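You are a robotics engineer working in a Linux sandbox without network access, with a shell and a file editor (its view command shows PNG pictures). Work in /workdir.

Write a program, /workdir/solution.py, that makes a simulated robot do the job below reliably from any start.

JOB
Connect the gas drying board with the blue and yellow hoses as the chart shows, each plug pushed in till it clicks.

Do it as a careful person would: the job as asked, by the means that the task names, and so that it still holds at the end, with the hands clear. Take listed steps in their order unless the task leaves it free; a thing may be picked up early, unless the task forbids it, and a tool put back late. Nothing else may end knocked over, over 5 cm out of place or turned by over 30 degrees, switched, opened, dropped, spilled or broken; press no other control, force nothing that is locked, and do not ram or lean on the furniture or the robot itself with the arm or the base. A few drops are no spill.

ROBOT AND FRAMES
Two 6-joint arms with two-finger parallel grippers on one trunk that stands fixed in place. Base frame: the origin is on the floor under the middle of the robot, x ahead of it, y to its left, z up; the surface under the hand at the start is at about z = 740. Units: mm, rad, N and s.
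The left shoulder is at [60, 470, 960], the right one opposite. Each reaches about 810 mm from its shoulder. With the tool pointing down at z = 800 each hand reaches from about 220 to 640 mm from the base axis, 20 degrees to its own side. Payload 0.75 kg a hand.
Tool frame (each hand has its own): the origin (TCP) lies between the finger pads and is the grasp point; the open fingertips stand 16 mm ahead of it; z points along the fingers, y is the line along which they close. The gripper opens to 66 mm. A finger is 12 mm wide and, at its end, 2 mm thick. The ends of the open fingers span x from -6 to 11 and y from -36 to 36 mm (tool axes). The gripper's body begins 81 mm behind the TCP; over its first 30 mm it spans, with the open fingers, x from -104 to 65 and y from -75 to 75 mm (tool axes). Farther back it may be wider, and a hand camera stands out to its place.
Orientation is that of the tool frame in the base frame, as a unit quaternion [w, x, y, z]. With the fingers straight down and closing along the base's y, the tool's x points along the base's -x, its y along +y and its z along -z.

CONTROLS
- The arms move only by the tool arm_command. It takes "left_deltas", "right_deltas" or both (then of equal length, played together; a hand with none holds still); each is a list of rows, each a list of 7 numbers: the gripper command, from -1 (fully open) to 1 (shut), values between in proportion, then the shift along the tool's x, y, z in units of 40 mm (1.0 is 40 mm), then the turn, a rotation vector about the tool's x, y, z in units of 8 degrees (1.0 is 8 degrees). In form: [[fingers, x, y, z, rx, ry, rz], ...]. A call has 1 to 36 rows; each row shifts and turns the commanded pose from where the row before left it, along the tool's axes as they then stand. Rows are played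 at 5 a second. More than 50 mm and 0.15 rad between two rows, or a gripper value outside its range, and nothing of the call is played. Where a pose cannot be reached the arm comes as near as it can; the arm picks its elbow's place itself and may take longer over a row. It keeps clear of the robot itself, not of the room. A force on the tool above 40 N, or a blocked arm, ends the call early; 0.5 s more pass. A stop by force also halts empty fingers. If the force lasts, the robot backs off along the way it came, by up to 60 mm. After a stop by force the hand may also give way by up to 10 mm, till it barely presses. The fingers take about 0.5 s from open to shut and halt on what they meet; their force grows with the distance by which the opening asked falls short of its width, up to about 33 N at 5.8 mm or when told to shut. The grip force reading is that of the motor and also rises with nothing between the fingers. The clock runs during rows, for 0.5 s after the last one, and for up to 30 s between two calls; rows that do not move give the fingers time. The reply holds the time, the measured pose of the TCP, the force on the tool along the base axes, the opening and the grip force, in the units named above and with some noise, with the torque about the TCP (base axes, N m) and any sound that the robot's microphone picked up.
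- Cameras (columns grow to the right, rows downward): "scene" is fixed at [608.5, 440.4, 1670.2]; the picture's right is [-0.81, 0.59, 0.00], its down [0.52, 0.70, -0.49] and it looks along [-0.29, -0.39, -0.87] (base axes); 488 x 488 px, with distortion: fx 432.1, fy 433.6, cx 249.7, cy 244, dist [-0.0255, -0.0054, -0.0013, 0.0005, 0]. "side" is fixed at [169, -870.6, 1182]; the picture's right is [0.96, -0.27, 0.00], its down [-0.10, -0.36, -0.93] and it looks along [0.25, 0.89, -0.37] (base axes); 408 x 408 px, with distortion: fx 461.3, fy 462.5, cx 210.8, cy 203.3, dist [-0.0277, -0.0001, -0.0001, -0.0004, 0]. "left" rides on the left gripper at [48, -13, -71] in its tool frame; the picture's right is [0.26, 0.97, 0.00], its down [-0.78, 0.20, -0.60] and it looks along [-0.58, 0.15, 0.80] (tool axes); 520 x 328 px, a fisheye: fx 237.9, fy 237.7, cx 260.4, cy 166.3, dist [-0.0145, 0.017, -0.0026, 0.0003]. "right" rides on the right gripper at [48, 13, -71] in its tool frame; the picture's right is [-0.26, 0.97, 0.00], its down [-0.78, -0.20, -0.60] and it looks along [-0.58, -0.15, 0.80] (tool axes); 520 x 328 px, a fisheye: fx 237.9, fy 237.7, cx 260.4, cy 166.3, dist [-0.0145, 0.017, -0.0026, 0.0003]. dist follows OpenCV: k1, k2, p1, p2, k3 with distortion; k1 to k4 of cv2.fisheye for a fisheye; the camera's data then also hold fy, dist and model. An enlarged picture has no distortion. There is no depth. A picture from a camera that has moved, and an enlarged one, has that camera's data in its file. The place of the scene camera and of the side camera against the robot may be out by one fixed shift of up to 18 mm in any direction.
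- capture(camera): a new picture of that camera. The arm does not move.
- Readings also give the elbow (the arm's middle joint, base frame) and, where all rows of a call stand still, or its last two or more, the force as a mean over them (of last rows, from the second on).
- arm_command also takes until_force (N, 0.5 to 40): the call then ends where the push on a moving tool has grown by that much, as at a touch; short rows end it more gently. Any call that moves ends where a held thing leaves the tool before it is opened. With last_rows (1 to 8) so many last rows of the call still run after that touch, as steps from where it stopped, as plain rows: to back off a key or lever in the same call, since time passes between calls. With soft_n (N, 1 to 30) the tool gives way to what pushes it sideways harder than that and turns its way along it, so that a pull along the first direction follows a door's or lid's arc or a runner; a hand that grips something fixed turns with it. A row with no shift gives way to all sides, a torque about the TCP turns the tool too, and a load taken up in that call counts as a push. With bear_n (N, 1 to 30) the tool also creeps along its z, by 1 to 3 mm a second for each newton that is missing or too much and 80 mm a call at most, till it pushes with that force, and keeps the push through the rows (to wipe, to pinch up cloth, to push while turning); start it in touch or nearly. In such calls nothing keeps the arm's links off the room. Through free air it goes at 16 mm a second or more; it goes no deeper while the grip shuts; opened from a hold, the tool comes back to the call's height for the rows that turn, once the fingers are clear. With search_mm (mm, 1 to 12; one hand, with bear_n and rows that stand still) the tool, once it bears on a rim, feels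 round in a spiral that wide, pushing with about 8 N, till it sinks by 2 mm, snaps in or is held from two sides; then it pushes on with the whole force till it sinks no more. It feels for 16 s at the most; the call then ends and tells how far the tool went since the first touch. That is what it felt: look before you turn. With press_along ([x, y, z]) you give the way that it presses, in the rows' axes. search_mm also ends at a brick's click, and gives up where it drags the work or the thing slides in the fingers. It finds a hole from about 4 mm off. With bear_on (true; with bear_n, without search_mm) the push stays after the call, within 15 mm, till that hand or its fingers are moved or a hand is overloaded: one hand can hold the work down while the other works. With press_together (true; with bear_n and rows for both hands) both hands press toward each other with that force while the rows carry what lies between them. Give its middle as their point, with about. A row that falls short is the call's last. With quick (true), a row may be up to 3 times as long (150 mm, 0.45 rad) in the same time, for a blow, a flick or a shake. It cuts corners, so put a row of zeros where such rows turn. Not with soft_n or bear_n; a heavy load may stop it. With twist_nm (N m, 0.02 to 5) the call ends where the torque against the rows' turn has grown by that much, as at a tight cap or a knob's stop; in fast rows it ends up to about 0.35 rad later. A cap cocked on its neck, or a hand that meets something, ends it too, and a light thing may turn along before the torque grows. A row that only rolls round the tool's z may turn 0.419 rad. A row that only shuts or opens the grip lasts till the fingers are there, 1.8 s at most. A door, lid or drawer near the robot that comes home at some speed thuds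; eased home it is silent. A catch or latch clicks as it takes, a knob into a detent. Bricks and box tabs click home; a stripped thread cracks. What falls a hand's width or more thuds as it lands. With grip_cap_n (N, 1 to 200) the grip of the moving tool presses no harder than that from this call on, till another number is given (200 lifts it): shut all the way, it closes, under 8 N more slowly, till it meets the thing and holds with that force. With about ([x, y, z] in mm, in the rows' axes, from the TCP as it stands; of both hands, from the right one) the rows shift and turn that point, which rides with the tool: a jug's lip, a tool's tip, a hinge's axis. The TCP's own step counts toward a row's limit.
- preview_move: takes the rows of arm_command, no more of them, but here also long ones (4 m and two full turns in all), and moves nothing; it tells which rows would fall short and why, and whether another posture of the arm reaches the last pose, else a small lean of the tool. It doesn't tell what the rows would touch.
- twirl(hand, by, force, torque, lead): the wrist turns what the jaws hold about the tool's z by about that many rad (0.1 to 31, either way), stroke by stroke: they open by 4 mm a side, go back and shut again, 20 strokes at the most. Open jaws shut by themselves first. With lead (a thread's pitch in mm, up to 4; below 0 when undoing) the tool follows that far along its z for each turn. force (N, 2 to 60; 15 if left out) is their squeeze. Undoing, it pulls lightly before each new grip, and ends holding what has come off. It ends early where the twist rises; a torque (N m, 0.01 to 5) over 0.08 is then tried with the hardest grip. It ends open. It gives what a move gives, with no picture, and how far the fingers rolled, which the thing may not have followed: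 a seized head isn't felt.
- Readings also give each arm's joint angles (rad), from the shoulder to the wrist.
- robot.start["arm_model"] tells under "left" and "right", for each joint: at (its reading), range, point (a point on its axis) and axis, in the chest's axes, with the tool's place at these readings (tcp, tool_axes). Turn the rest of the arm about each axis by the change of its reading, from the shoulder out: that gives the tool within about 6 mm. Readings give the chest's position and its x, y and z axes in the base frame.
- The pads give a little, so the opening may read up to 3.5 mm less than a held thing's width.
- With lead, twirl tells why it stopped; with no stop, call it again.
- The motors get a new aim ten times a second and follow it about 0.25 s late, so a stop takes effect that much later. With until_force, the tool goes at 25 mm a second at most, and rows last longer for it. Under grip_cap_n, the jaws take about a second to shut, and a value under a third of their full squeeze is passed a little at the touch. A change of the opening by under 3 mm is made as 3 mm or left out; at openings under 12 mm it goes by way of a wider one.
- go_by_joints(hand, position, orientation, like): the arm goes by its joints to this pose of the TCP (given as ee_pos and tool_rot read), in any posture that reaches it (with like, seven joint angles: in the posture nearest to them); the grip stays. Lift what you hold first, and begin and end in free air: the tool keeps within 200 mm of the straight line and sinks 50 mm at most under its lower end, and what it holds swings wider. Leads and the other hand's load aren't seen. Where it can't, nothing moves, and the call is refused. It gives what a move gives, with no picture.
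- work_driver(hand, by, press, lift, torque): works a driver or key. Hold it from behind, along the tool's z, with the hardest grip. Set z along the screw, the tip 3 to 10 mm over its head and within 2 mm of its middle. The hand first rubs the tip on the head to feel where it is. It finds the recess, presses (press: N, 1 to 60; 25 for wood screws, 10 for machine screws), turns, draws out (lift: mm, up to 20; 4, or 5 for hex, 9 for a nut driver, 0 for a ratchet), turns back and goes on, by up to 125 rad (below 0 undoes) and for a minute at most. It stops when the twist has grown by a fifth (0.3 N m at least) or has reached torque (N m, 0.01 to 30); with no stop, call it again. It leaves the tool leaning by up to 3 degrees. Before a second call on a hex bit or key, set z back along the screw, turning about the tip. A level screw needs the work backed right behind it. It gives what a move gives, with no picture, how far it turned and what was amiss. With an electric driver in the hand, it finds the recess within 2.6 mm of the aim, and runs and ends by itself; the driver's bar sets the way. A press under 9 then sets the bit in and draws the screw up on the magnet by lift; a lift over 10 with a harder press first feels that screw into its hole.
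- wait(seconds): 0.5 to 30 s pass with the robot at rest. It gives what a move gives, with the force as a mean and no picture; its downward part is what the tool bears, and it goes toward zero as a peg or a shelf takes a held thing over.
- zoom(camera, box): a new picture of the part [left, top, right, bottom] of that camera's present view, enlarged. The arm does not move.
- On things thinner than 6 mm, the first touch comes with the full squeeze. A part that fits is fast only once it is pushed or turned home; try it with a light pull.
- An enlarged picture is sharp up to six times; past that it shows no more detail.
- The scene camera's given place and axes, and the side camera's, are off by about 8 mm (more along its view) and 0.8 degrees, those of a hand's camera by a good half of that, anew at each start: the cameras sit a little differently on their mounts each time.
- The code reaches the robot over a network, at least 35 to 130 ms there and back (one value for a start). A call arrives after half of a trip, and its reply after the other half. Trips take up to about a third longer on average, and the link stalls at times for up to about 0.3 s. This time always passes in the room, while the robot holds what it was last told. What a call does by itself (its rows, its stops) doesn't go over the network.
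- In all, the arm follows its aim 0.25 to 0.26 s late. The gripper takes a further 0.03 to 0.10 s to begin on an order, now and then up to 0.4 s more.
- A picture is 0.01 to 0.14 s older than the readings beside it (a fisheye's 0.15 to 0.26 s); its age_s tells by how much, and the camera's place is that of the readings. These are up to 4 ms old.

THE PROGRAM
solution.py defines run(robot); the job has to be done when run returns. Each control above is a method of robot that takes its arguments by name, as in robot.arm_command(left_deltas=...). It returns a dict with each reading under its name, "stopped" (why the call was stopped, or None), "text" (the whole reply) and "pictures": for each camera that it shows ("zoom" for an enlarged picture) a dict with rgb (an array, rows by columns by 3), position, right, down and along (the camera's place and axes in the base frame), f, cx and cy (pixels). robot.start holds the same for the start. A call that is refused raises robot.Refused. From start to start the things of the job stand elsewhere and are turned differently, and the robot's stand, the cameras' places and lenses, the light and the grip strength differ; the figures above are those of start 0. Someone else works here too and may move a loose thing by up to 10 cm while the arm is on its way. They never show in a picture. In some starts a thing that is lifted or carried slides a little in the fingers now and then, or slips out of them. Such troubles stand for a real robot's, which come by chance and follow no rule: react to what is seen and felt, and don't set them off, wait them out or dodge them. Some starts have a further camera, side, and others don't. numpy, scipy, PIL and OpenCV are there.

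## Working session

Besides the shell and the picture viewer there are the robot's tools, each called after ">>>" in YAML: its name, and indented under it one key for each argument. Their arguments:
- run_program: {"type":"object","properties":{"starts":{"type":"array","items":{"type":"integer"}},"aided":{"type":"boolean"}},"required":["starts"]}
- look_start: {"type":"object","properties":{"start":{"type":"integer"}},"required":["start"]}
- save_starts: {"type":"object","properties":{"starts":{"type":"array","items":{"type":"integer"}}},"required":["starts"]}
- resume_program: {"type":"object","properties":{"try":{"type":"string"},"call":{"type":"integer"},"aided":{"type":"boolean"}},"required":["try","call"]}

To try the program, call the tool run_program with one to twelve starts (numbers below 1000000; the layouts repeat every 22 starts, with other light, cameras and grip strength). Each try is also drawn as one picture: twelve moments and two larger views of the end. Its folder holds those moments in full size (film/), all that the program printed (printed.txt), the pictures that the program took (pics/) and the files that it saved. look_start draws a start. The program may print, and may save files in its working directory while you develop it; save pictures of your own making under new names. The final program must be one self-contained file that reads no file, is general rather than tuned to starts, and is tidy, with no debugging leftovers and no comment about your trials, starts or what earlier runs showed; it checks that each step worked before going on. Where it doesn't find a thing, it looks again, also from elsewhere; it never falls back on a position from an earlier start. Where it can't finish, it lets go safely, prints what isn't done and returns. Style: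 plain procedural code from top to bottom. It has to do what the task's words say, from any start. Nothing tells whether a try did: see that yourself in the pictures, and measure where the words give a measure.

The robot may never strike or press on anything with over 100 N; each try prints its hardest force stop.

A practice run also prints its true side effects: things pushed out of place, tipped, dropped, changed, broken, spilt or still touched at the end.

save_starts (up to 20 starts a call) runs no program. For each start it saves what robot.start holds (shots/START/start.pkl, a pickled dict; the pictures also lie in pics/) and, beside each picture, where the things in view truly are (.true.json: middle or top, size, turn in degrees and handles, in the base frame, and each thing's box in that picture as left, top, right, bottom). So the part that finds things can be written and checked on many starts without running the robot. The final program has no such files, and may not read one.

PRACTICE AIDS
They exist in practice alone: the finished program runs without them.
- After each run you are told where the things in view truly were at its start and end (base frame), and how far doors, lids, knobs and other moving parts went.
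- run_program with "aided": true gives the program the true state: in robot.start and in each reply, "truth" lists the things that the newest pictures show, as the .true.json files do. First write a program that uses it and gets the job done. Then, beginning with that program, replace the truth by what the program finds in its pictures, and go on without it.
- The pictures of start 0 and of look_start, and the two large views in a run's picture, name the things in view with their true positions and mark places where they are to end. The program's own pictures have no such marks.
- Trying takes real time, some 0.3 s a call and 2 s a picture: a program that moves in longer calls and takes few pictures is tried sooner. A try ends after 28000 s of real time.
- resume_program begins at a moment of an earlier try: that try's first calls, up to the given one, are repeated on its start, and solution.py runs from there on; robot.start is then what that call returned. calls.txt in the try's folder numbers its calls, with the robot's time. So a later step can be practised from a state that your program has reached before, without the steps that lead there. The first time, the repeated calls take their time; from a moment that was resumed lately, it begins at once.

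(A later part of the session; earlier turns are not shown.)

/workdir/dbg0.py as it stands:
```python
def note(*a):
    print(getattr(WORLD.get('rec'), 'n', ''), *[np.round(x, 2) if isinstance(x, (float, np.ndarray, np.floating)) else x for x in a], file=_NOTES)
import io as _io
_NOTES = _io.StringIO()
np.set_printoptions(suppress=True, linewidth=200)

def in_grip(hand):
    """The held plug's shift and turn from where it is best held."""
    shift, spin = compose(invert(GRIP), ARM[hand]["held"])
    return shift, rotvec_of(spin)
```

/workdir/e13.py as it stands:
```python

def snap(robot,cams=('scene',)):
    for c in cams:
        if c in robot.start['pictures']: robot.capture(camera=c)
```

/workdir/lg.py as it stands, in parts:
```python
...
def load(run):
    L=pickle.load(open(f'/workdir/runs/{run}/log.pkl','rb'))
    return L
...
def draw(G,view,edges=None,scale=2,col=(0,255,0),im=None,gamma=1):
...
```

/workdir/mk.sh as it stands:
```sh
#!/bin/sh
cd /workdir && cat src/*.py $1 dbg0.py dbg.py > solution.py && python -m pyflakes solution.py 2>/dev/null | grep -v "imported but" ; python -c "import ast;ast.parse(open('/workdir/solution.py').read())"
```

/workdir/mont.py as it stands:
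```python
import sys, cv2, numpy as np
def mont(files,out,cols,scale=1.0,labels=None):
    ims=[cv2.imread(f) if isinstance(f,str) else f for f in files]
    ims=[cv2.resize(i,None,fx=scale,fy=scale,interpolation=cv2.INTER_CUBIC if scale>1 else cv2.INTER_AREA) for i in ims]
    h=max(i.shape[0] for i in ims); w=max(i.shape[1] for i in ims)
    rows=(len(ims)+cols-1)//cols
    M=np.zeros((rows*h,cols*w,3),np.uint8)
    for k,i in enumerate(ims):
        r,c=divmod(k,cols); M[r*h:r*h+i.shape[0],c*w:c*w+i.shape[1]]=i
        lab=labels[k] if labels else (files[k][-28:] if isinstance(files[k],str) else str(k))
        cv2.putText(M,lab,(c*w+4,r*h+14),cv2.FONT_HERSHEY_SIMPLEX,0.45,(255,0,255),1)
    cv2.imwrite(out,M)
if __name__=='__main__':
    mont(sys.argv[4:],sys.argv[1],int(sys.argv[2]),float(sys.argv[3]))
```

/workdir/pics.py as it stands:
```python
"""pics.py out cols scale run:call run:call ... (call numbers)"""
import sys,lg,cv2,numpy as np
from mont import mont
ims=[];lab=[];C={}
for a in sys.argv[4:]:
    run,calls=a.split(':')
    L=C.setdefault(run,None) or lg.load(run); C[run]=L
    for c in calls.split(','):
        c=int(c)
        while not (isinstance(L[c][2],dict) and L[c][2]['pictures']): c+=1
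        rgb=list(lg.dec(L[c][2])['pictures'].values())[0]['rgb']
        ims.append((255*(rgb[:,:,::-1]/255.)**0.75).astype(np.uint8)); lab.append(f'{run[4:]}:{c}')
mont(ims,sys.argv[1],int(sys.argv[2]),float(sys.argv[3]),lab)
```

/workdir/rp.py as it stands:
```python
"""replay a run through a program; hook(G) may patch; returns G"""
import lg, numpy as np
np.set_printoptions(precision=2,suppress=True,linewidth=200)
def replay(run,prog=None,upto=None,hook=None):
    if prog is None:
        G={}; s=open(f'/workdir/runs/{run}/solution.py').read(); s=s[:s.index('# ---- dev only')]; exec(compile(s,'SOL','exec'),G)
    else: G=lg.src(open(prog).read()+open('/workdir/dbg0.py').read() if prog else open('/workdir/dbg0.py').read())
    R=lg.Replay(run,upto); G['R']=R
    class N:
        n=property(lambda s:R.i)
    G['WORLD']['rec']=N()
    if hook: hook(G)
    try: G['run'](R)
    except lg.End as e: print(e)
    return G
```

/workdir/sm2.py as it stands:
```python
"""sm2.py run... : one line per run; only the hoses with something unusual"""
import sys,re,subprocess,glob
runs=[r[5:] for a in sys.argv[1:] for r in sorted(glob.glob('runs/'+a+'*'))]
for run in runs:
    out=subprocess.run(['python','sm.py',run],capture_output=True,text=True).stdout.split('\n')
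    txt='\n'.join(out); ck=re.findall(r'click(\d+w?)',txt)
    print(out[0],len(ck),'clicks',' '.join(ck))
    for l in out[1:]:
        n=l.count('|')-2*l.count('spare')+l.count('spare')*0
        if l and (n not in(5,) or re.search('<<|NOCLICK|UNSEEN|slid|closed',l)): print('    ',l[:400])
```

```bash
cd /workdir && ./mk.sh e13.py && cp -r src src_ok036
```

```text
(no output)
```

>>> run_program:
  starts: [100,101,102,103,104,105,106,107,108,109,110,111]

```text
start 100: the program ran to its end; ended at 1004 s after 544 calls; force stops 0; side effects: none; picture: runs/036_start100/film.png
truly, at the start (base frame, mm): blue gas hose middle [327.0, 285.0, 743.0]; blue hose plug middle [315.0, 188.0, 747.0], turned 180.0 degrees; blue hose plug middle [355.0, 191.0, 747.0], turned 9.0 degrees; blue gas hose middle [348.0, -348.0, 743.0]; blue hose plug middle [303.0, -260.0, 747.0], turned -169.0 degrees; blue hose plug middle [347.0, -249.0, 747.0], turned -174.0 degrees; blue gas hose middle [525.0, 324.0, 745.0]; blue hose plug middle [502.0, 229.0, 747.0], turned -11.0 degrees; blue hose plug middle [539.0, 228.0, 747.0], turned -3.0 degrees; blue gas hose middle [465.0, -354.0, 743.0]; blue hose plug middle [507.0, -265.0, 747.0], turned -34.0 degrees; blue hose plug middle [539.0, -289.0, 747.0], turned 140.0 degrees; blue gas hose middle [664.0, 342.0, 743.0]; blue hose plug middle [603.0, 265.0, 747.0], turned 148.0 degrees; blue hose plug middle [638.0, 247.0, 747.0], turned -23.0 degrees; yellow gas hose middle [484.0, 303.0, 743.0]
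truly, at the end (base frame, mm): blue gas hose middle [519.0, 12.0, 874.0]; blue hose plug middle [435.0, -8.0, 800.0], turned 7.0 degrees; blue hose plug middle [528.0, 78.0, 855.0], turned 174.0 degrees; blue gas hose middle [472.0, -122.0, 875.0]; blue hose plug middle [432.0, -98.0, 800.0], turned 143.0 degrees; blue hose plug middle [429.0, -154.0, 801.0], turned 15.0 degrees; blue gas hose middle [558.0, -29.0, 876.0]; blue hose plug middle [526.0, 44.0, 855.0], turned -177.0 degrees; blue hose plug middle [521.0, -122.0, 855.0], turned -21.0 degrees; blue gas hose middle [504.0, -129.0, 865.0]; blue hose plug middle [519.0, -157.0, 857.0], turned -1.0 degrees; blue hose plug middle [433.0, -64.0, 800.0], turned -166.0 degrees; blue gas hose middle [471.0, 102.0, 830.0]; blue hose plug middle [438.0, 116.0, 800.0], turned -168.0 degrees; blue hose plug middle [436.0, 26.0, 800.0], turned -12.0 degrees; yellow gas hose middle [514.0, 43.0, 871.0]

start 101: the program ran to its end; ended at 1061 s after 567 calls; force stops 0; side effects: none; picture: runs/036_start101/film.png
truly, at the start (base frame, mm): blue gas hose middle [336.0, 502.0, 743.0]; blue hose plug middle [304.0, 409.0, 747.0], turned 168.0 degrees; blue hose plug middle [344.0, 404.0, 747.0], turned -3.0 degrees; blue gas hose middle [325.0, -237.0, 743.0]; blue hose plug middle [309.0, -140.0, 747.0], turned 1.0 degrees; blue hose plug middle [349.0, -142.0, 747.0], turned 175.0 degrees; blue gas hose middle [528.0, 477.0, 743.0]; blue hose plug middle [491.0, 386.0, 747.0], turned 165.0 degrees; blue hose plug middle [531.0, 379.0, 747.0], turned -6.0 degrees; blue gas hose middle [563.0, -249.0, 743.0]; blue hose plug middle [536.0, -154.0, 747.0], turned 7.0 degrees; blue hose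 plug middle [576.0, -151.0, 747.0], turned -179.0 degrees; blue gas hose middle [627.0, 456.0, 743.0]; blue hose plug middle [574.0, 373.0, 747.0], turned 155.0 degrees; blue hose plug middle [612.0, 359.0, 747.0], turned -16.0 degrees; yellow gas hose middle [455.0, 465.0, 743.0]
truly, at the end (base frame, mm): blue gas hose middle [494.0, 197.0, 860.0]; blue hose plug middle [499.0, 254.0, 855.0], turned 31.0 degrees; blue hose plug middle [419.0, 156.0, 800.0], turned -173.0 degrees; blue gas hose middle [473.0, 44.0, 874.0]; blue hose plug middle [429.0, 67.0, 800.0], turned 166.0 degrees; blue hose plug middle [435.0, 11.0, 800.0], turned 5.0 degrees; blue gas hose middle [535.0, 151.0, 867.0]; blue hose plug middle [503.0, 220.0, 855.0], turned 179.0 degrees; blue hose plug middle [520.0, 55.0, 855.0], turned 9.0 degrees; blue gas hose middle [507.0, 52.0, 861.0]; blue hose plug middle [524.0, 21.0, 855.0], turned 12.0 degrees; blue hose plug middle [425.0, 100.0, 800.0], turned -140.0 degrees; blue gas hose middle [449.0, 247.0, 843.0]; blue hose plug middle [415.0, 190.0, 800.0], turned -172.0 degrees; blue hose plug middle [406.0, 279.0, 800.0], turned 9.0 degrees; yellow gas hose middle [471.0, 169.0, 851.0]

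start 102: the program ran to its end; ended at 933 s after 486 calls; force stops 0; side effects: none; picture: runs/036_start102/film.png
truly, at the start (base frame, mm): blue gas hose middle [345.0, 280.0, 743.0]; blue hose plug middle [361.0, 183.0, 747.0], turned -160.0 degrees; blue hose plug middle [399.0, 197.0, 747.0], turned 34.0 degrees; blue gas hose middle [351.0, -347.0, 743.0]; blue hose plug middle [352.0, -249.0, 747.0], turned -9.0 degrees; blue hose plug middle [391.0, -258.0, 747.0], turned 165.0 degrees; blue gas hose middle [567.0, 314.0, 743.0]; blue hose plug middle [549.0, 218.0, 747.0], turned 177.0 degrees; blue hose plug middle [589.0, 219.0, 747.0], turned 6.0 degrees; blue gas hose middle [598.0, -400.0, 743.0]; blue hose plug middle [591.0, -302.0, 747.0], turned -4.0 degrees; blue hose plug middle [631.0, -307.0, 747.0], turned 170.0 degrees; blue gas hose middle [682.0, 308.0, 743.0]; blue hose plug middle [696.0, 210.0, 747.0], turned -165.0 degrees; blue hose plug middle [734.0, 224.0, 747.0], turned 24.0 degrees; yellow gas hose middle [477.0, 351.0, 743.0]
truly, at the end (base frame, mm): blue gas hose middle [607.0, -29.0, 897.0]; blue hose plug middle [558.0, -115.0, 855.0], turned 8.0 degrees; blue hose plug middle [567.0, 51.0, 855.0], turned 173.0 degrees; blue gas hose middle [548.0, -84.0, 885.0]; blue hose plug middle [471.0, -55.0, 800.0], turned 137.0 degrees; blue hose plug middle [556.0, -149.0, 855.0], turned -1.0 degrees; blue gas hose middle [544.0, 65.0, 860.0]; blue hose plug middle [569.0, 84.0, 855.0], turned 176.0 degrees; blue hose plug middle [474.0, 1.0, 800.0], turned -17.0 degrees; blue gas hose middle [507.0, -149.0, 850.0]; blue hose plug middle [466.0, -145.0, 800.0], turned 10.0 degrees; blue hose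 plug middle [469.0, -89.0, 800.0], turned 174.0 degrees; blue gas hose middle [516.0, 110.0, 839.0]; blue hose plug middle [482.0, 125.0, 800.0], turned -168.0 degrees; blue hose plug middle [476.0, 35.0, 801.0], turned -9.0 degrees; yellow gas hose middle [559.0, 66.0, 866.0]

start 103: the program ran to its end; ended at 960 s after 524 calls; force stops 0; side effects: none; picture: runs/036_start103/film.png
truly, at the start (base frame, mm): blue gas hose middle [385.0, 312.0, 743.0]; blue hose plug middle [375.0, 214.0, 747.0], turned -179.0 degrees; blue hose plug middle [415.0, 218.0, 747.0], turned 11.0 degrees; blue gas hose middle [425.0, -395.0, 743.0]; blue hose plug middle [382.0, -307.0, 747.0], turned 17.0 degrees; blue hose plug middle [420.0, -297.0, 747.0], turned -169.0 degrees; blue gas hose middle [539.0, 353.0, 743.0]; blue hose plug middle [547.0, 255.0, 747.0], turned -168.0 degrees; blue hose plug middle [586.0, 266.0, 747.0], turned 21.0 degrees; blue gas hose middle [595.0, -402.0, 743.0]; blue hose plug middle [554.0, -313.0, 747.0], turned 16.0 degrees; blue hose plug middle [593.0, -304.0, 747.0], turned -170.0 degrees; blue gas hose middle [679.0, 340.0, 743.0]; blue hose plug middle [642.0, 249.0, 747.0], turned 165.0 degrees; blue hose plug middle [681.0, 242.0, 747.0], turned -6.0 degrees; yellow gas hose middle [475.0, 314.0, 743.0]
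truly, at the end (base frame, mm): blue gas hose middle [599.0, 1.0, 907.0]; blue hose plug middle [567.0, -90.0, 855.0], turned 2.0 degrees; blue hose plug middle [548.0, 74.0, 855.0], turned -180.0 degrees; blue gas hose middle [550.0, -64.0, 889.0]; blue hose plug middle [472.0, -46.0, 800.0], turned 145.0 degrees; blue hose plug middle [571.0, -125.0, 855.0], turned 3.0 degrees; blue gas hose middle [522.0, 85.0, 860.0]; blue hose plug middle [544.0, 108.0, 855.0], turned -176.0 degrees; blue hose plug middle [465.0, 9.0, 800.0], turned -10.0 degrees; blue gas hose middle [523.0, -134.0, 844.0]; blue hose plug middle [482.0, -136.0, 800.0], turned 6.0 degrees; blue hose plug middle [475.0, -80.0, 800.0], turned -180.0 degrees; blue gas hose middle [489.0, 124.0, 842.0]; blue hose plug middle [451.0, 133.0, 800.0], turned -162.0 degrees; blue hose plug middle [461.0, 43.0, 800.0], turned -4.0 degrees; yellow gas hose middle [536.0, 87.0, 868.0]

start 104: the program ran to its end; ended at 917 s after 487 calls; force stops 0; side effects: none; picture: runs/036_start104/film.png
truly, at the start (base frame, mm): blue gas hose middle [312.0, 290.0, 743.0]; blue hose plug middle [259.0, 207.0, 747.0], turned 154.0 degrees; blue hose plug middle [297.0, 193.0, 747.0], turned -16.0 degrees; blue gas hose middle [277.0, -362.0, 744.0]; blue hose plug middle [267.0, -263.0, 747.0], turned -3.0 degrees; blue hose plug middle [290.0, -268.0, 747.0], turned 2.0 degrees; blue gas hose middle [450.0, 330.0, 745.0]; blue hose plug middle [448.0, 233.0, 747.0], turned -171.0 degrees; blue hose plug middle [484.0, 238.0, 747.0], turned -169.0 degrees; blue gas hose middle [502.0, -348.0, 743.0]; blue hose plug middle [468.0, -256.0, 747.0], turned 11.0 degrees; blue hose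 plug middle [508.0, -250.0, 747.0], turned -175.0 degrees; blue gas hose middle [588.0, 362.0, 743.0]; blue hose plug middle [545.0, 274.0, 747.0], turned 161.0 degrees; blue hose plug middle [584.0, 264.0, 747.0], turned -10.0 degrees; yellow gas hose middle [401.0, 339.0, 744.0]
truly, at the end (base frame, mm): blue gas hose middle [430.0, 79.0, 871.0]; blue hose plug middle [391.0, 38.0, 800.0], turned 0.0 degrees; blue hose plug middle [386.0, 128.0, 800.0], turned 163.0 degrees; blue gas hose middle [442.0, -142.0, 849.0]; blue hose plug middle [397.0, -86.0, 800.0], turned 41.0 degrees; blue hose plug middle [399.0, -142.0, 800.0], turned 165.0 degrees; blue gas hose middle [511.0, -8.0, 869.0]; blue hose plug middle [479.0, 63.0, 855.0], turned 166.0 degrees; blue hose plug middle [488.0, -102.0, 855.0], turned 0.0 degrees; blue gas hose middle [473.0, -110.0, 865.0]; blue hose plug middle [489.0, -136.0, 855.0], turned 3.0 degrees; blue hose plug middle [395.0, -52.0, 800.0], turned -148.0 degrees; blue gas hose middle [456.0, 75.0, 860.0]; blue hose plug middle [478.0, 97.0, 855.0], turned -179.0 degrees; blue hose plug middle [392.0, 4.0, 800.0], turned -7.0 degrees; yellow gas hose middle [468.0, 78.0, 865.0]

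start 105: the program ran to its end; ended at 1096 s after 580 calls; force stops 0; side effects: none; picture: runs/036_start105/film.png
truly, at the start (base frame, mm): blue gas hose middle [448.0, 497.0, 745.0]; blue hose plug middle [438.0, 399.0, 747.0], turned -174.0 degrees; blue hose plug middle [479.0, 404.0, 747.0], turned -171.0 degrees; blue gas hose middle [374.0, -267.0, 743.0]; blue hose plug middle [348.0, -173.0, 747.0], turned 5.0 degrees; blue hose plug middle [388.0, -169.0, 747.0], turned 6.0 degrees; blue gas hose middle [561.0, 437.0, 743.0]; blue hose plug middle [549.0, 339.0, 747.0], turned -180.0 degrees; blue hose plug middle [589.0, 342.0, 747.0], turned 10.0 degrees; blue gas hose middle [588.0, -271.0, 743.0]; blue hose plug middle [587.0, -172.0, 747.0], turned -8.0 degrees; blue hose plug middle [627.0, -180.0, 747.0], turned 165.0 degrees; blue gas hose middle [688.0, 443.0, 743.0]; blue hose plug middle [659.0, 349.0, 747.0], turned 170.0 degrees; blue hose plug middle [699.0, 345.0, 747.0], turned -1.0 degrees; yellow gas hose middle [475.0, 413.0, 743.0]
truly, at the end (base frame, mm): blue gas hose middle [565.0, 63.0, 864.0]; blue hose plug middle [570.0, 136.0, 855.0], turned 157.0 degrees; blue hose plug middle [524.0, -23.0, 855.0], turned 8.0 degrees; blue gas hose middle [525.0, 9.0, 872.0]; blue hose plug middle [453.0, 54.0, 800.0], turned 133.0 degrees; blue hose plug middle [515.0, -56.0, 855.0], turned -8.0 degrees; blue gas hose middle [544.0, 170.0, 852.0]; blue hose plug middle [579.0, 169.0, 855.0], turned 175.0 degrees; blue hose plug middle [469.0, 108.0, 800.0], turned 11.0 degrees; blue gas hose middle [466.0, -47.0, 843.0]; blue hose plug middle [428.0, -32.0, 800.0], turned -15.0 degrees; blue hose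 plug middle [444.0, 22.0, 800.0], turned 161.0 degrees; blue gas hose middle [529.0, 180.0, 853.0]; blue hose plug middle [478.0, 141.0, 800.0], turned -171.0 degrees; blue hose plug middle [502.0, 228.0, 800.0], turned 0.0 degrees; yellow gas hose middle [539.0, 108.0, 857.0]

start 106: the program ran to its end; ended at 946 s after 505 calls; force stops 0; side effects: none; picture: runs/036_start106/film.png
truly, at the start (base frame, mm): blue gas hose middle [311.0, 341.0, 743.0]; blue hose plug middle [263.0, 255.0, 747.0], turned 158.0 degrees; blue hose plug middle [301.0, 243.0, 747.0], turned -13.0 degrees; blue gas hose middle [303.0, -371.0, 743.0]; blue hose plug middle [268.0, -279.0, 747.0], turned 12.0 degrees; blue hose plug middle [308.0, -273.0, 747.0], turned -174.0 degrees; blue gas hose middle [435.0, 369.0, 744.0]; blue hose plug middle [440.0, 273.0, 747.0], turned 12.0 degrees; blue hose plug middle [474.0, 277.0, 747.0], turned 13.0 degrees; blue gas hose middle [445.0, -363.0, 743.0]; blue hose plug middle [457.0, -263.0, 747.0], turned -12.0 degrees; blue hose plug middle [493.0, -281.0, 747.0], turned 163.0 degrees; blue gas hose middle [608.0, 339.0, 743.0]; blue hose plug middle [556.0, 256.0, 747.0], turned 155.0 degrees; blue hose plug middle [593.0, 242.0, 747.0], turned -16.0 degrees; yellow gas hose middle [383.0, 369.0, 744.0]
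truly, at the end (base frame, mm): blue gas hose middle [387.0, 100.0, 868.0]; blue hose plug middle [350.0, 47.0, 800.0], turned 23.0 degrees; blue hose plug middle [337.0, 136.0, 801.0], turned -172.0 degrees; blue gas hose middle [418.0, -106.0, 868.0]; blue hose plug middle [368.0, -76.0, 800.0], turned 147.0 degrees; blue hose plug middle [375.0, -131.0, 801.0], turned 8.0 degrees; blue gas hose middle [480.0, 14.0, 876.0]; blue hose plug middle [437.0, 80.0, 855.0], turned -168.0 degrees; blue hose plug middle [460.0, -84.0, 855.0], turned -7.0 degrees; blue gas hose middle [420.0, -115.0, 847.0]; blue hose plug middle [464.0, -118.0, 855.0], turned 9.0 degrees; blue hose plug middle [363.0, -42.0, 800.0], turned -171.0 degrees; blue gas hose middle [416.0, 92.0, 858.0]; blue hose plug middle [432.0, 114.0, 855.0], turned -174.0 degrees; blue hose plug middle [355.0, 14.0, 800.0], turned -3.0 degrees; yellow gas hose middle [367.0, 28.0, 833.0]

start 107: the program ran to its end; ended at 1131 s after 589 calls; force stops 0; side effects: none; picture: runs/036_start107/film.png
truly, at the start (base frame, mm): blue gas hose middle [384.0, 444.0, 743.0]; blue hose plug middle [371.0, 346.0, 747.0], turned 180.0 degrees; blue hose plug middle [411.0, 349.0, 747.0], turned 9.0 degrees; blue gas hose middle [383.0, -258.0, 743.0]; blue hose plug middle [354.0, -164.0, 747.0], turned 8.0 degrees; blue hose plug middle [394.0, -161.0, 747.0], turned -178.0 degrees; blue gas hose middle [525.0, 464.0, 745.0]; blue hose plug middle [538.0, 364.0, 747.0], turned 15.0 degrees; blue hose plug middle [567.0, 379.0, 747.0], turned 14.0 degrees; blue gas hose middle [529.0, -279.0, 743.0]; blue hose plug middle [538.0, -181.0, 747.0], turned -13.0 degrees; blue hose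 plug middle [576.0, -192.0, 747.0], turned 160.0 degrees; blue gas hose middle [603.0, 455.0, 743.0]; blue hose plug middle [627.0, 359.0, 747.0], turned -158.0 degrees; blue hose plug middle [662.0, 377.0, 747.0], turned 28.0 degrees; yellow gas hose middle [484.0, 441.0, 743.0]
truly, at the end (base frame, mm): blue gas hose middle [595.0, 115.0, 895.0]; blue hose plug middle [564.0, 19.0, 855.0], turned 34.0 degrees; blue hose plug middle [540.0, 183.0, 855.0], turned -175.0 degrees; blue gas hose middle [548.0, 49.0, 884.0]; blue hose plug middle [467.0, 60.0, 800.0], turned 161.0 degrees; blue hose plug middle [569.0, -15.0, 855.0], turned 17.0 degrees; blue gas hose middle [515.0, 198.0, 856.0]; blue hose plug middle [535.0, 217.0, 856.0], turned -174.0 degrees; blue hose plug middle [459.0, 116.0, 800.0], turned 11.0 degrees; blue gas hose middle [522.0, -25.0, 850.0]; blue hose plug middle [479.0, -29.0, 800.0], turned 6.0 degrees; blue hose plug middle [472.0, 27.0, 800.0], turned -129.0 degrees; blue gas hose middle [487.0, 204.0, 854.0]; blue hose plug middle [454.0, 149.0, 800.0], turned -172.0 degrees; blue hose plug middle [441.0, 238.0, 800.0], turned -30.0 degrees; yellow gas hose middle [516.0, 145.0, 861.0]

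start 108: the program ran to its end; ended at 1082 s after 596 calls; force stops 0; side effects: none; picture: runs/036_start108/film.png
truly, at the start (base frame, mm): blue gas hose middle [343.0, 377.0, 743.0]; blue hose plug middle [321.0, 281.0, 747.0], turned 174.0 degrees; blue hose plug middle [361.0, 280.0, 747.0], turned 3.0 degrees; blue gas hose middle [373.0, -305.0, 743.0]; blue hose plug middle [327.0, -218.0, 747.0], turned 19.0 degrees; blue hose plug middle [365.0, -207.0, 747.0], turned -167.0 degrees; blue gas hose middle [494.0, 392.0, 743.0]; blue hose plug middle [486.0, 294.0, 747.0], turned -178.0 degrees; blue hose plug middle [526.0, 298.0, 747.0], turned 11.0 degrees; blue gas hose middle [545.0, -301.0, 743.0]; blue hose plug middle [500.0, -213.0, 747.0], turned 18.0 degrees; blue hose plug middle [539.0, -202.0, 747.0], turned -168.0 degrees; blue gas hose middle [684.0, 379.0, 743.0]; blue hose plug middle [650.0, 287.0, 747.0], turned 167.0 degrees; blue hose plug middle [689.0, 281.0, 747.0], turned -4.0 degrees; yellow gas hose middle [410.0, 390.0, 743.0]
truly, at the end (base frame, mm): blue gas hose middle [490.0, 103.0, 858.0]; blue hose plug middle [411.0, 54.0, 800.0], turned 50.0 degrees; blue hose plug middle [482.0, 159.0, 855.0], turned -171.0 degrees; blue gas hose middle [466.0, -58.0, 881.0]; blue hose plug middle [428.0, -34.0, 800.0], turned 159.0 degrees; blue hose plug middle [439.0, -89.0, 800.0], turned 11.0 degrees; blue gas hose middle [527.0, 60.0, 868.0]; blue hose plug middle [488.0, 125.0, 855.0], turned -176.0 degrees; blue hose plug middle [520.0, -37.0, 855.0], turned 3.0 degrees; blue gas hose middle [487.0, -39.0, 865.0]; blue hose plug middle [527.0, -71.0, 855.0], turned 8.0 degrees; blue hose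 plug middle [421.0, -1.0, 800.0], turned -161.0 degrees; blue gas hose middle [428.0, 163.0, 820.0]; blue hose plug middle [387.0, 176.0, 800.0], turned -154.0 degrees; blue hose plug middle [404.0, 88.0, 800.0], turned 5.0 degrees; yellow gas hose middle [421.0, 62.0, 835.0]

start 109: the program ran to its end; ended at 1134 s after 606 calls; force stops 0; side effects: none; picture: runs/036_start109/film.png
truly, at the start (base frame, mm): blue gas hose middle [293.0, 365.0, 743.0]; blue hose plug middle [304.0, 267.0, 747.0], turned -163.0 degrees; blue hose plug middle [342.0, 279.0, 747.0], turned 30.0 degrees; blue gas hose middle [334.0, -238.0, 743.0]; blue hose plug middle [311.0, -142.0, 747.0], turned 5.0 degrees; blue hose plug middle [351.0, -141.0, 747.0], turned 179.0 degrees; blue gas hose middle [513.0, 462.0, 743.0]; blue hose plug middle [491.0, 366.0, 747.0], turned 174.0 degrees; blue hose plug middle [531.0, 366.0, 747.0], turned 3.0 degrees; blue gas hose middle [545.0, -222.0, 743.0]; blue hose plug middle [515.0, -129.0, 747.0], turned 9.0 degrees; blue hose plug middle [554.0, -124.0, 747.0], turned -177.0 degrees; blue gas hose middle [610.0, 478.0, 743.0]; blue hose plug middle [612.0, 380.0, 747.0], turned -171.0 degrees; blue hose plug middle [651.0, 389.0, 747.0], turned 18.0 degrees; yellow gas hose middle [408.0, 506.0, 743.0]
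truly, at the end (base frame, mm): blue gas hose middle [482.0, 43.0, 879.0]; blue hose plug middle [448.0, 19.0, 800.0], turned -8.0 degrees; blue hose plug middle [445.0, 75.0, 800.0], turned -176.0 degrees; blue gas hose middle [525.0, 96.0, 876.0]; blue hose plug middle [443.0, 109.0, 800.0], turned -160.0 degrees; blue hose plug middle [538.0, 26.0, 855.0], turned 21.0 degrees; blue gas hose middle [554.0, 153.0, 867.0]; blue hose plug middle [526.0, 225.0, 855.0], turned 175.0 degrees; blue hose plug middle [536.0, 60.0, 855.0], turned 17.0 degrees; blue gas hose middle [452.0, 231.0, 883.0]; blue hose plug middle [432.0, 289.0, 800.0], turned 18.0 degrees; blue hose plug middle [438.0, 199.0, 800.0], turned -164.0 degrees; blue gas hose middle [513.0, 216.0, 870.0]; blue hose plug middle [440.0, 165.0, 800.0], turned -174.0 degrees; blue hose plug middle [524.0, 259.0, 855.0], turned -4.0 degrees; yellow gas hose middle [490.0, 174.0, 854.0]

start 110: the program ran to its end; ended at 930 s after 491 calls; force stops 0; side effects: none; picture: runs/036_start110/film.png
truly, at the start (base frame, mm): blue gas hose middle [355.0, 364.0, 743.0]; blue hose plug middle [314.0, 275.0, 747.0], turned 163.0 degrees; blue hose plug middle [353.0, 266.0, 747.0], turned -8.0 degrees; blue gas hose middle [346.0, -363.0, 743.0]; blue hose plug middle [312.0, -270.0, 747.0], turned 12.0 degrees; blue hose plug middle [351.0, -264.0, 747.0], turned -175.0 degrees; blue gas hose middle [534.0, 353.0, 743.0]; blue hose plug middle [498.0, 261.0, 747.0], turned 165.0 degrees; blue hose plug middle [538.0, 254.0, 747.0], turned -5.0 degrees; blue gas hose middle [554.0, -400.0, 743.0]; blue hose plug middle [528.0, -305.0, 747.0], turned 6.0 degrees; blue hose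 plug middle [568.0, -303.0, 747.0], turned -180.0 degrees; blue gas hose middle [631.0, 327.0, 743.0]; blue hose plug middle [600.0, 234.0, 747.0], turned 169.0 degrees; blue hose plug middle [640.0, 229.0, 747.0], turned -2.0 degrees; yellow gas hose middle [455.0, 349.0, 743.0]
truly, at the end (base frame, mm): blue gas hose middle [494.0, 22.0, 874.0]; blue hose plug middle [409.0, 9.0, 800.0], turned 12.0 degrees; blue hose plug middle [508.0, 87.0, 855.0], turned 171.0 degrees; blue gas hose middle [437.0, -112.0, 874.0]; blue hose plug middle [399.0, -81.0, 800.0], turned 145.0 degrees; blue hose plug middle [393.0, -137.0, 800.0], turned -6.0 degrees; blue gas hose middle [526.0, -21.0, 871.0]; blue hose plug middle [504.0, 53.0, 855.0], turned 171.0 degrees; blue hose plug middle [486.0, -111.0, 855.0], turned -18.0 degrees; blue gas hose middle [432.0, -92.0, 845.0]; blue hose plug middle [482.0, -145.0, 855.0], turned -4.0 degrees; blue hose plug middle [403.0, -47.0, 800.0], turned -176.0 degrees; blue gas hose middle [454.0, 114.0, 834.0]; blue hose plug middle [422.0, 132.0, 800.0], turned 174.0 degrees; blue hose plug middle [412.0, 43.0, 800.0], turned 3.0 degrees; yellow gas hose middle [501.0, 55.0, 863.0]

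start 111: the program ran to its end; ended at 949 s after 494 calls; force stops 0; side effects: none; picture: runs/036_start111/film.png
truly, at the start (base frame, mm): blue gas hose middle [424.0, 346.0, 743.0]; blue hose plug middle [374.0, 263.0, 747.0], turned 159.0 degrees; blue hose plug middle [411.0, 248.0, 747.0], turned 158.0 degrees; blue gas hose middle [424.0, -373.0, 743.0]; blue hose plug middle [382.0, -285.0, 747.0], turned 17.0 degrees; blue hose plug middle [421.0, -275.0, 747.0], turned -169.0 degrees; blue gas hose middle [576.0, 363.0, 743.0]; blue hose plug middle [554.0, 267.0, 747.0], turned 174.0 degrees; blue hose plug middle [594.0, 266.0, 747.0], turned 3.0 degrees; blue gas hose middle [547.0, -356.0, 743.0]; blue hose plug middle [536.0, -258.0, 747.0], turned -2.0 degrees; blue hose plug middle [576.0, -262.0, 747.0], turned 172.0 degrees; blue gas hose middle [696.0, 290.0, 743.0]; blue hose plug middle [650.0, 203.0, 747.0], turned 159.0 degrees; blue hose plug middle [689.0, 192.0, 747.0], turned -11.0 degrees; yellow gas hose middle [495.0, 366.0, 743.0]
truly, at the end (base frame, mm): blue gas hose middle [593.0, -11.0, 902.0]; blue hose plug middle [540.0, -95.0, 855.0], turned 11.0 degrees; blue hose plug middle [559.0, 70.0, 855.0], turned 168.0 degrees; blue gas hose middle [530.0, -64.0, 888.0]; blue hose plug middle [457.0, -30.0, 800.0], turned 150.0 degrees; blue hose plug middle [535.0, -129.0, 855.0], turned -7.0 degrees; blue gas hose middle [528.0, 94.0, 858.0]; blue hose plug middle [563.0, 104.0, 855.0], turned 178.0 degrees; blue hose plug middle [463.0, 26.0, 800.0], turned 3.0 degrees; blue gas hose middle [487.0, -127.0, 848.0]; blue hose plug middle [445.0, -119.0, 800.0], turned -8.0 degrees; blue hose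 plug middle [453.0, -64.0, 800.0], turned -164.0 degrees; blue gas hose middle [509.0, 133.0, 841.0]; blue hose plug middle [477.0, 149.0, 800.0], turned -164.0 degrees; blue hose plug middle [467.0, 60.0, 800.0], turned -7.0 degrees; yellow gas hose middle [548.0, 86.0, 870.0]
```

```bash
cd /workdir && python sm2.py 036 | sed 's/ slid@[0-9]*([^)]*)//g' | cut -c1-250; cat runs/036*/printed.txt | head; awk '/=====.*SIEVE OUT/,/=====.*FILTER OUT/' runs/036_start100/notes.txt | tail -32 | cut -c1-120
```

```text
## 036_start100  14 clicks 22w 18 22w 18w 22 18w 18w 22w 18w 25w 22w 18w 18w 18w
     160 AIR B CARBON IN:  |160 |174l |187lr click22 |206l |220l click18w |246
     313 SIEVE OUT FILTER IN:  |313 |328r |341lr click18w |359r |366r click25w |391
     464 AIR A METER IN:  |464 |479l |492lr click18w |508l click18w |531
## 036_start101  14 clicks 18w 18w 18w 18w 18w 18w 22 22 18w 22w 18 18w 18w 18w
     153 AIR B CARBON IN:  |153 |166l |179lr click18w |195r spare |212 out13.32 |224l click18w |241
## 036_start102  14 clicks 18w 18w 18w 18w 18w 18w 18 18w 18w 22w 22w 22 18w 18w
     338 FILTER OUT OUTLET OVEN:  |338 |353r |366lr |372lr click22w |390r click22 |414
     415 AIR A METER IN:  |415 |428l |441lr click18w |456l click18w |473
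## 036_start103  14 clicks 18w 18w 18w 22 18w 18w 22 22 22w 18w 18w 18w 22 22w
     153 AIR B CARBON IN:  |153 |167l |179lr |187lr click18w |206l |221l click18w |237
     300 SIEVE OUT FILTER IN:  |300 |316r |329lr click22w |350r |356r click18w |371
     372 FILTER OUT OUTLET OVEN:  |372 |390r |402lr click18w |421r |427r click18w |443
## 036_start104  14 clicks 18w 18w 18w 22 22 18w 22 18 18w 18w 18w 22 22 18w
## 036_start105  14 clicks 18w 18w 18w 18w 18w 22w 18w 18w 22w 22w 18w 18w 22 22
     30 SILICA OUT SIEVE IN:  |30 |46l |60lr |66lr click18w |85l click18w |103
     169 AIR B CARBON IN:  |169 |183l |195lr click18w |212r spare |219r spare |234 out16.38 |246l click22w |266
     326 AIR A METER IN:  |326 |341l |355lr click22w |373r spare |391 out18.79 |404l |413l click22w |434
## 036_start106  14 clicks 22 18w 22w 22 18w 18w 18w 18w 22 22 22w 18w 18w 18
     97 CARBON OUT OUTLET CELL:  |97 |110r |123lr |131lr click22w |150r click22 |168
## 036_start107  14 clicks 18w 18w 22w 18w 18w 22 22 18w 18w 22w 18w 18w 18w 18w
     152 AIR B CARBON IN:  |152 |167l |180lr click18w |196r spare |211 out16.31 |223l |239l click22 |265
     330 AIR A METER IN:  |330 |342l |355lr |370lr click18w |386r spare |399 out |411l click22w |433
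     496 FILTER OUT OUTLET OVEN:  |496 |510r |523lr |530lr |539lr click18w |558r click18w |576
## 036_start108  14 clicks 22 18w 18w 22 22 18w 18w 18w 18w 18w 22w 18w 22 18w
     224 METER OUT SILICA IN:  |224 |237l |252lr |265lr |284lr |300lr |317lr |344l |356lr click18w |375l click18w |392
## 036_start109  14 clicks 18w 18w 22w 18w 18w 22 18w 18w 18w 22w 18w 18w 18w 22w
## 036_start110  14 clicks 18w 22w 18w 18w 18w 18w 18w 18w 18w 18w 18w 18w 22w 18w
## 036_start111  14 clicks 18w 18w 22w 22 22w 18w 18w 18w 22 18w 18w 22 18w 22
     290 AIR A METER IN:  |290 |302l |315lr click22 |332l click18w |350
     413 FILTER OUT OUTLET OVEN:  |413 |428r |441lr click18w |457r click22 |481
353 bear 13 [-0.88  2.13 13.76] [ 1.44 -0.23 -8.95] 0
354 bear 18 [-2.68  3.4  20.94] [ 1.58 -0.17 -9.37] 0
355 wiggle 18 [-0.31  4.84 17.29] [  1.51  -0.27 -13.77] 1
359 ----- ['SIEVE OUT'] ['right']
362 socket SIEVE OUT True
362 held right 0.71 0.59 [-2.44 -0.29 -1.71] [ 0.   -0.02  0.  ]
362 tip [-1.35  0.47 13.91]
364 steer 0.46 [0.11 0.45 8.73]
365 socket SIEVE OUT True
365 held right 0.7 0.6 [-2.58 -0.33 -1.7 ] [ 0.   -0.02  0.  ]
365 tip [0.39 0.35 8.48]
366 steer 2.18 [-1.74 -1.31  1.31]
366 ----- ['SIEVE OUT'] ['right']
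369 socket SIEVE OUT True
369 held right 0.73 0.62 [-2.4  -0.29 -1.69] [ 0.   -0.02  0.  ]
369 tip [-2.54  3.05 14.78]
373 steer 1.51 [-1.5  -0.2   6.67]
374 socket SIEVE OUT True
374 held right 0.71 0.57 [-2.53 -0.3  -1.69] [ 0.   -0.02  0.  ]
374 tip [-0.97 -0.63  6.12]
378 steer 1.33 [-1.32 -0.08  0.9 ]
379 sunk [ 0.58 -0.46 -3.62] [-4.72 -6.2   7.04]
380 bear 8 [-0.55  0.37  7.07] [ 0.69 -0.44 -3.83] 0
381 bear 13 [ 1.3   1.54 11.94] [ 0.84 -0.64 -6.29] 0
382 bear 18 [-0.28  0.52 20.66] [ 1.17 -0.37 -6.9 ] 0
383 wiggle 18 [ 2.85  5.9  19.37] [ 1.46 -0.3  -8.92] 0
384 bear 22 [ 2.49  2.5  23.39] [  1.92  -0.49 -10.29] 0
385 wiggle 22 [ 4.15  4.59 21.91] [  2.2   -0.95 -12.09] 0
386 bear 25 [-0.76 -0.82 28.84] [  2.38  -0.91 -12.11] 0
387 wiggle 25 [-0.48  1.43 28.11] [  2.92  -0.59 -14.15] 1
391 ----- [] []
392 ===== blue ['FILTER OUT', 'OUTLET OVEN']
```

```bash
cd /workdir && cat > t54.py <<'E'
"""crop round a socket in all later hand pictures, with the seated outline; and fit the plug's height"""
import rp,numpy as np,sys,cv2,lg
from mont import mont
run,sock=sys.argv[1],sys.argv[2]; ims=[];lab=[]
def hook(G):
    sb=G['sight_board']; G['note']=lambda *a:None
    def f(view):
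        b=sb(view)
        if b is not None and sock in G['WORLD']['plugged']:
            S=G['SOCKETS'][sock]; pl=G['compose'](b,(S+G['HOME']*G['UP']-G['TIP'],np.eye(3)))
            px=G['project'](view,pl[0])
            if G['in_picture'](view,px,30):
                p,sh=G['fit_plug']([view],G['compose'](G['camera_of'](view),pl),(1,1,3,.05,.05),(5,4,3,2,2))
                d=G['compose'](G['invert'](G['compose'](G['camera_of'](view),pl)),p)
                print(G['R'].i,d[0],G['rotvec_of'](d[1]),round(sh,2))
                sc=view['focal'][0]/np.linalg.norm(pl[0]); h=int(32*sc)
                im=lg.draw(G,view,None,scale=1,gamma=.7); im=cv2.getRectSubPix(im,(2*h,2*h),tuple(map(float,px)))
                ims.append(cv2.resize(im,(300,300),interpolation=cv2.INTER_CUBIC)); lab.append(str(G['R'].i))
        return b
    G['sight_board']=f
rp.replay(run,hook=hook); mont(ims,'v/a.png',5,1,lab)
E
timeout 550 python t54.py 036_start100 "SIEVE OUT"
```

```text
421 [0.56 1.72 0.33] [ 0. -0.  0.] 0.25
425 [0.13 0.3  2.11] [-0.01  0.   -0.  ] 0.14
445 [-0.17 -0.89  1.61] [ 0.04 -0.    0.  ] 0.33
451 [-0.27 -1.06  1.94] [ 0.02 -0.01  0.  ] 0.43
534 [-0.26 -0.37  0.35] [-0.    0.01 -0.  ] 0.32
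536 [-0.36 -0.5   2.24] [ 0.01 -0.03  0.  ] 0.51
539 [-0.01 -0.69 -0.34] [ 0.01  0.   -0.  ] 0.46
541 [ 0.44 -0.64  2.32] [ 0.03  0.02 -0.  ] 0.6
543 [ 0.03 -0.97  2.21] [ 0.03  0.   -0.  ] 0.58
```

View /workdir/v/a.png

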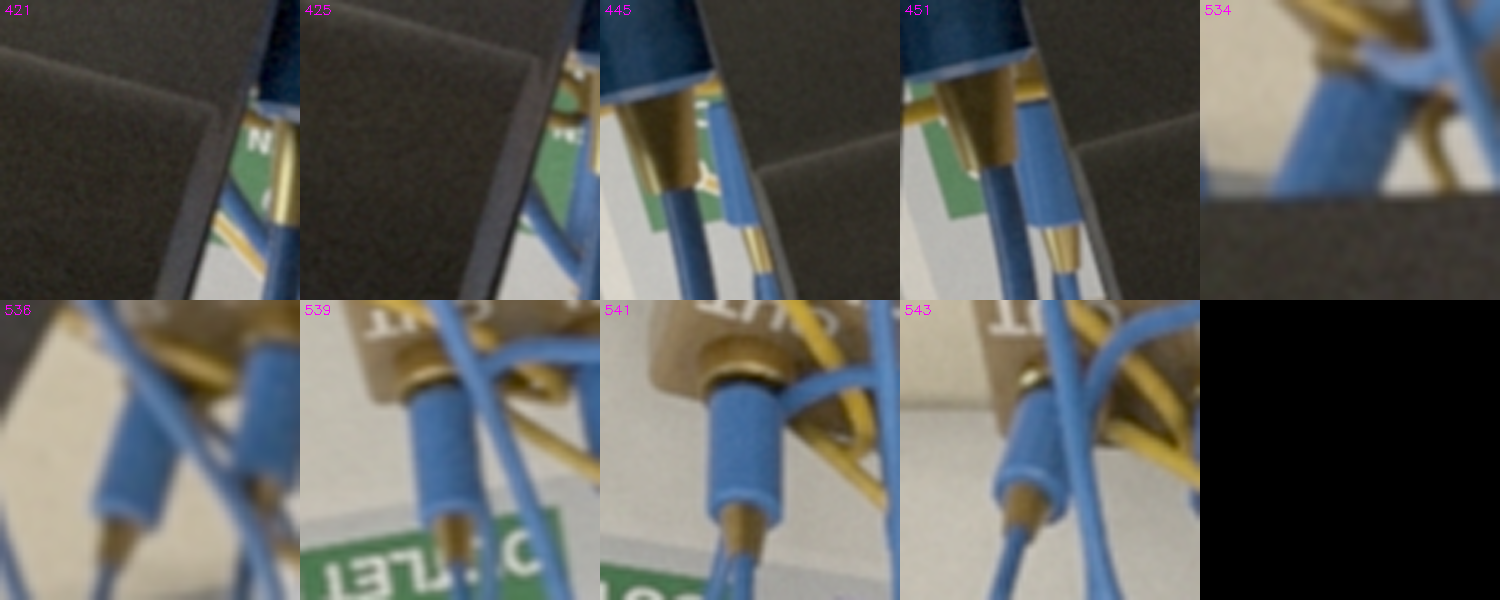

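```bash
cd /workdir && python pics.py v/a.png 3 0.75 036_start100:365,374,541 && echo ok; grep -n "387 \|388 \|389 \|390 " runs/036_start100/calls.txt | head -4; python - <<'E'
import lg
L=lg.load('036_start100')
for i in range(385,392):
    r=L[i][2]; print(i,r.get('heard'),r['right_width'],r.get('right_mean force'),r['right_ee_pos'])
E
```

```text
ok
387:387 708.7 s arm_command
388:388 710.9 s arm_command
389:389 712.5 s arm_command
390:390 714.4 s arm_command
385 None 12.5 [4.15, 4.59, 21.91] [520.2, -166.8, 870.7]
386 None 12.5 [-0.76, -0.82, 28.84] [520.3, -166.9, 870.7]
387 snap 12.5 [-0.48, 1.43, 28.11] [520.9, -166.7, 868.7]
388 None 12.5 [-0.5, -0.4, -0.04] [520.5, -166.5, 868.9]
389 None 26.2 [0.8, -0.2, -0.65] [520.7, -166.9, 869.1]
390 None 26.6 None [449.6, -169.5, 893.7]
391 None 26.6 None [333.7, -382.2, 1040.8]
```

View /workdir/v/a.png

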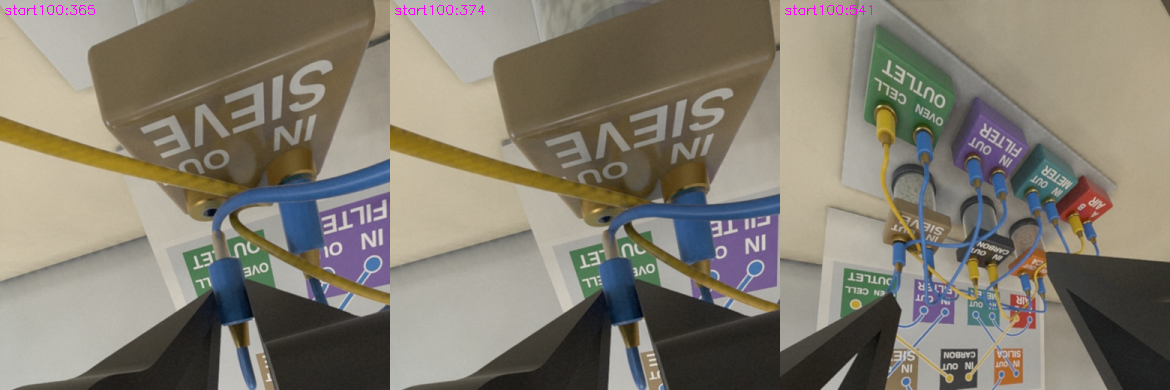

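```bash
cd /workdir && awk '$1>=249 && $1<=345' runs/036_start108/notes.txt | grep -v socket | cut -c1-100 | head -75;  python pics.py v/a.png 4 0.7 036_start108:255,268,287,303,320,359,362,380 && echo ok
```

```text
251 closed right 12.3
252 held right 0.76 0.49 [-0.48 -0.74 -0.04] [ 0.02 -0.05  0.  ]
252 ----- ['METER OUT', 'SILICA IN'] ['left', 'right']
255 held right 0.47 0.38 [ 4.64 -1.97 -0.09] [ 0.01 -0.06  0.  ]
255 tip [-3.14 -0.98 14.95]
258 steer 1.68 [0.14 1.67 6.4 ]
259 held right 0.57 0.37 [ 1.96 -0.95 -0.1 ] [ 0.02 -0.07  0.  ]
259 tip [2.73 1.12 6.74]
259 fresh start [-2.73 -1.12 -4.24] 0.98
261 fresh start [ 0.91 -1.09  0.17] 1.07
265 steer 2.12 [0.19 2.11 0.79]
265 ----- ['METER OUT', 'SILICA IN'] ['left', 'right']
268 held right 0.66 0.46 [-1.1  -0.59 -0.21] [ 0.01 -0.06  0.  ]
268 tip [ 3.31  2.83 19.7 ]
269 fresh start [-2.15 -2.3  -2.59] 1.76
272 steer 0.64 [0.59 0.24 8.56]
273 held right 0.49 0.42 [ 2.13 -1.18 -0.11] [ 0.02 -0.06  0.  ]
273 tip [-2.55 -0.17  8.09]
274 fresh start [ 0.38 -1.73 -2.43] 1.04
277 fresh start [ 0.86 -0.79  1.83] 1.12
279 steer 0.3 [0.29 0.1  3.79]
280 sunk [ 2.04  2.6  -0.85] [ -5.13 -13.09   9.91]
281 bear 8 [-1.79 -2.03  8.3 ] [ 1.97  2.58 -0.89] 0
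282 bear 13 [-2.73 -3.6  15.06] [ 2.08  2.6  -0.99] 0
284 held right 0.51 0.39 [ 2.85 -1.1  -0.15] [ 0.01 -0.07  0.  ]
284 tip [ 1.18  2.71 -0.66]
284 ----- ['METER OUT', 'SILICA IN'] ['left', 'right']
287 held right 0.48 0.4 [ 2.67 -1.21 -0.17] [ 0.01 -0.07  0.  ]
287 tip [ 0.94  0.31 19.42]
291 steer 1.07 [0.42 0.99 4.13]
292 held right 0.45 0.42 [ 4.44 -1.24 -0.25] [ 0.01 -0.1   0.  ]
292 tip [-2.13  0.51  3.62]
293 fresh start [ 1.01 -2.17 -2.05] 1.59
297 fresh start [-0.58 -1.99 -1.22] 1.2
300 steer 2.67 [0.42 2.64 4.66]
300 ----- ['METER OUT', 'SILICA IN'] ['left', 'right']
303 held right 0.49 0.43 [ 4.66 -1.24 -0.34] [ 0.   -0.11  0.  ]
303 tip [-0.98  2.53 17.89]
304 fresh start [ 0.61 -2.69 -2.85] 1.8
307 steer 0.76 [0.23 0.72 8.47]
308 held right 0.54 0.42 [ 1.51 -0.94 -0.33] [ 0.  -0.1  0. ]
308 tip [3.66 0.89 8.49]
309 fresh start [-2.94 -0.24 -0.09] 1.27
312 steer 0.96 [-0.49  0.83  1.61]
313 sunk [ 0.93  2.96 -1.03] [ -3.8  -11.38   8.15]
314 bear 8 [-2.67 -5.51  7.98] [ 1.03  1.88 -0.82] 0
315 bear 13 [-2.64 -1.69 14.3 ] [ 1.02  1.89 -0.91] 0
317 held right 0.53 0.44 [ 2.6  -1.02 -0.31] [ 0.  -0.1  0. ]
317 tip [-0.23  1.75 -0.8 ]
317 ----- ['METER OUT', 'SILICA IN'] ['left', 'right']
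320 held right 0.52 0.41 [ 2.55 -1.02 -0.21] [-0.   -0.09 -0.  ]
320 tip [-1.86  3.61 18.56]
321 fresh start [ 1.45 -5.   -1.51] 4.06
326 fresh start [ 0.73 -1.5   3.05] 1.73
328 steer 1.01 [ 0.15 -1.    9.12]
329 held right 0.47 0.41 [ 1.77 -1.55 -0.09] [-0.01 -0.06 -0.  ]
329 tip [ 1.59 -0.59  9.36]
332 fresh start [-0.95 -1.05  0.95] 1.12
337 steer 0.54 [0.33 0.43 2.23]
338 sunk [ 0.89  1.31 -0.33] [ -5.94 -16.11  11.69]
339 bear 8 [-1.69 -0.78 10.66] [ 0.86  1.06 -0.41] 0
340 bear 13 [-0.94  1.07 12.94] [ 0.86  1.2  -0.4 ] 0
342 held right 0.47 0.41 [ 3.14 -1.07 -0.12] [-0.01 -0.07 -0.  ]
342 tip [-0.53  0.32 -0.5 ]
344 ----- ['METER OUT', 'SILICA IN'] ['left']
ok
```

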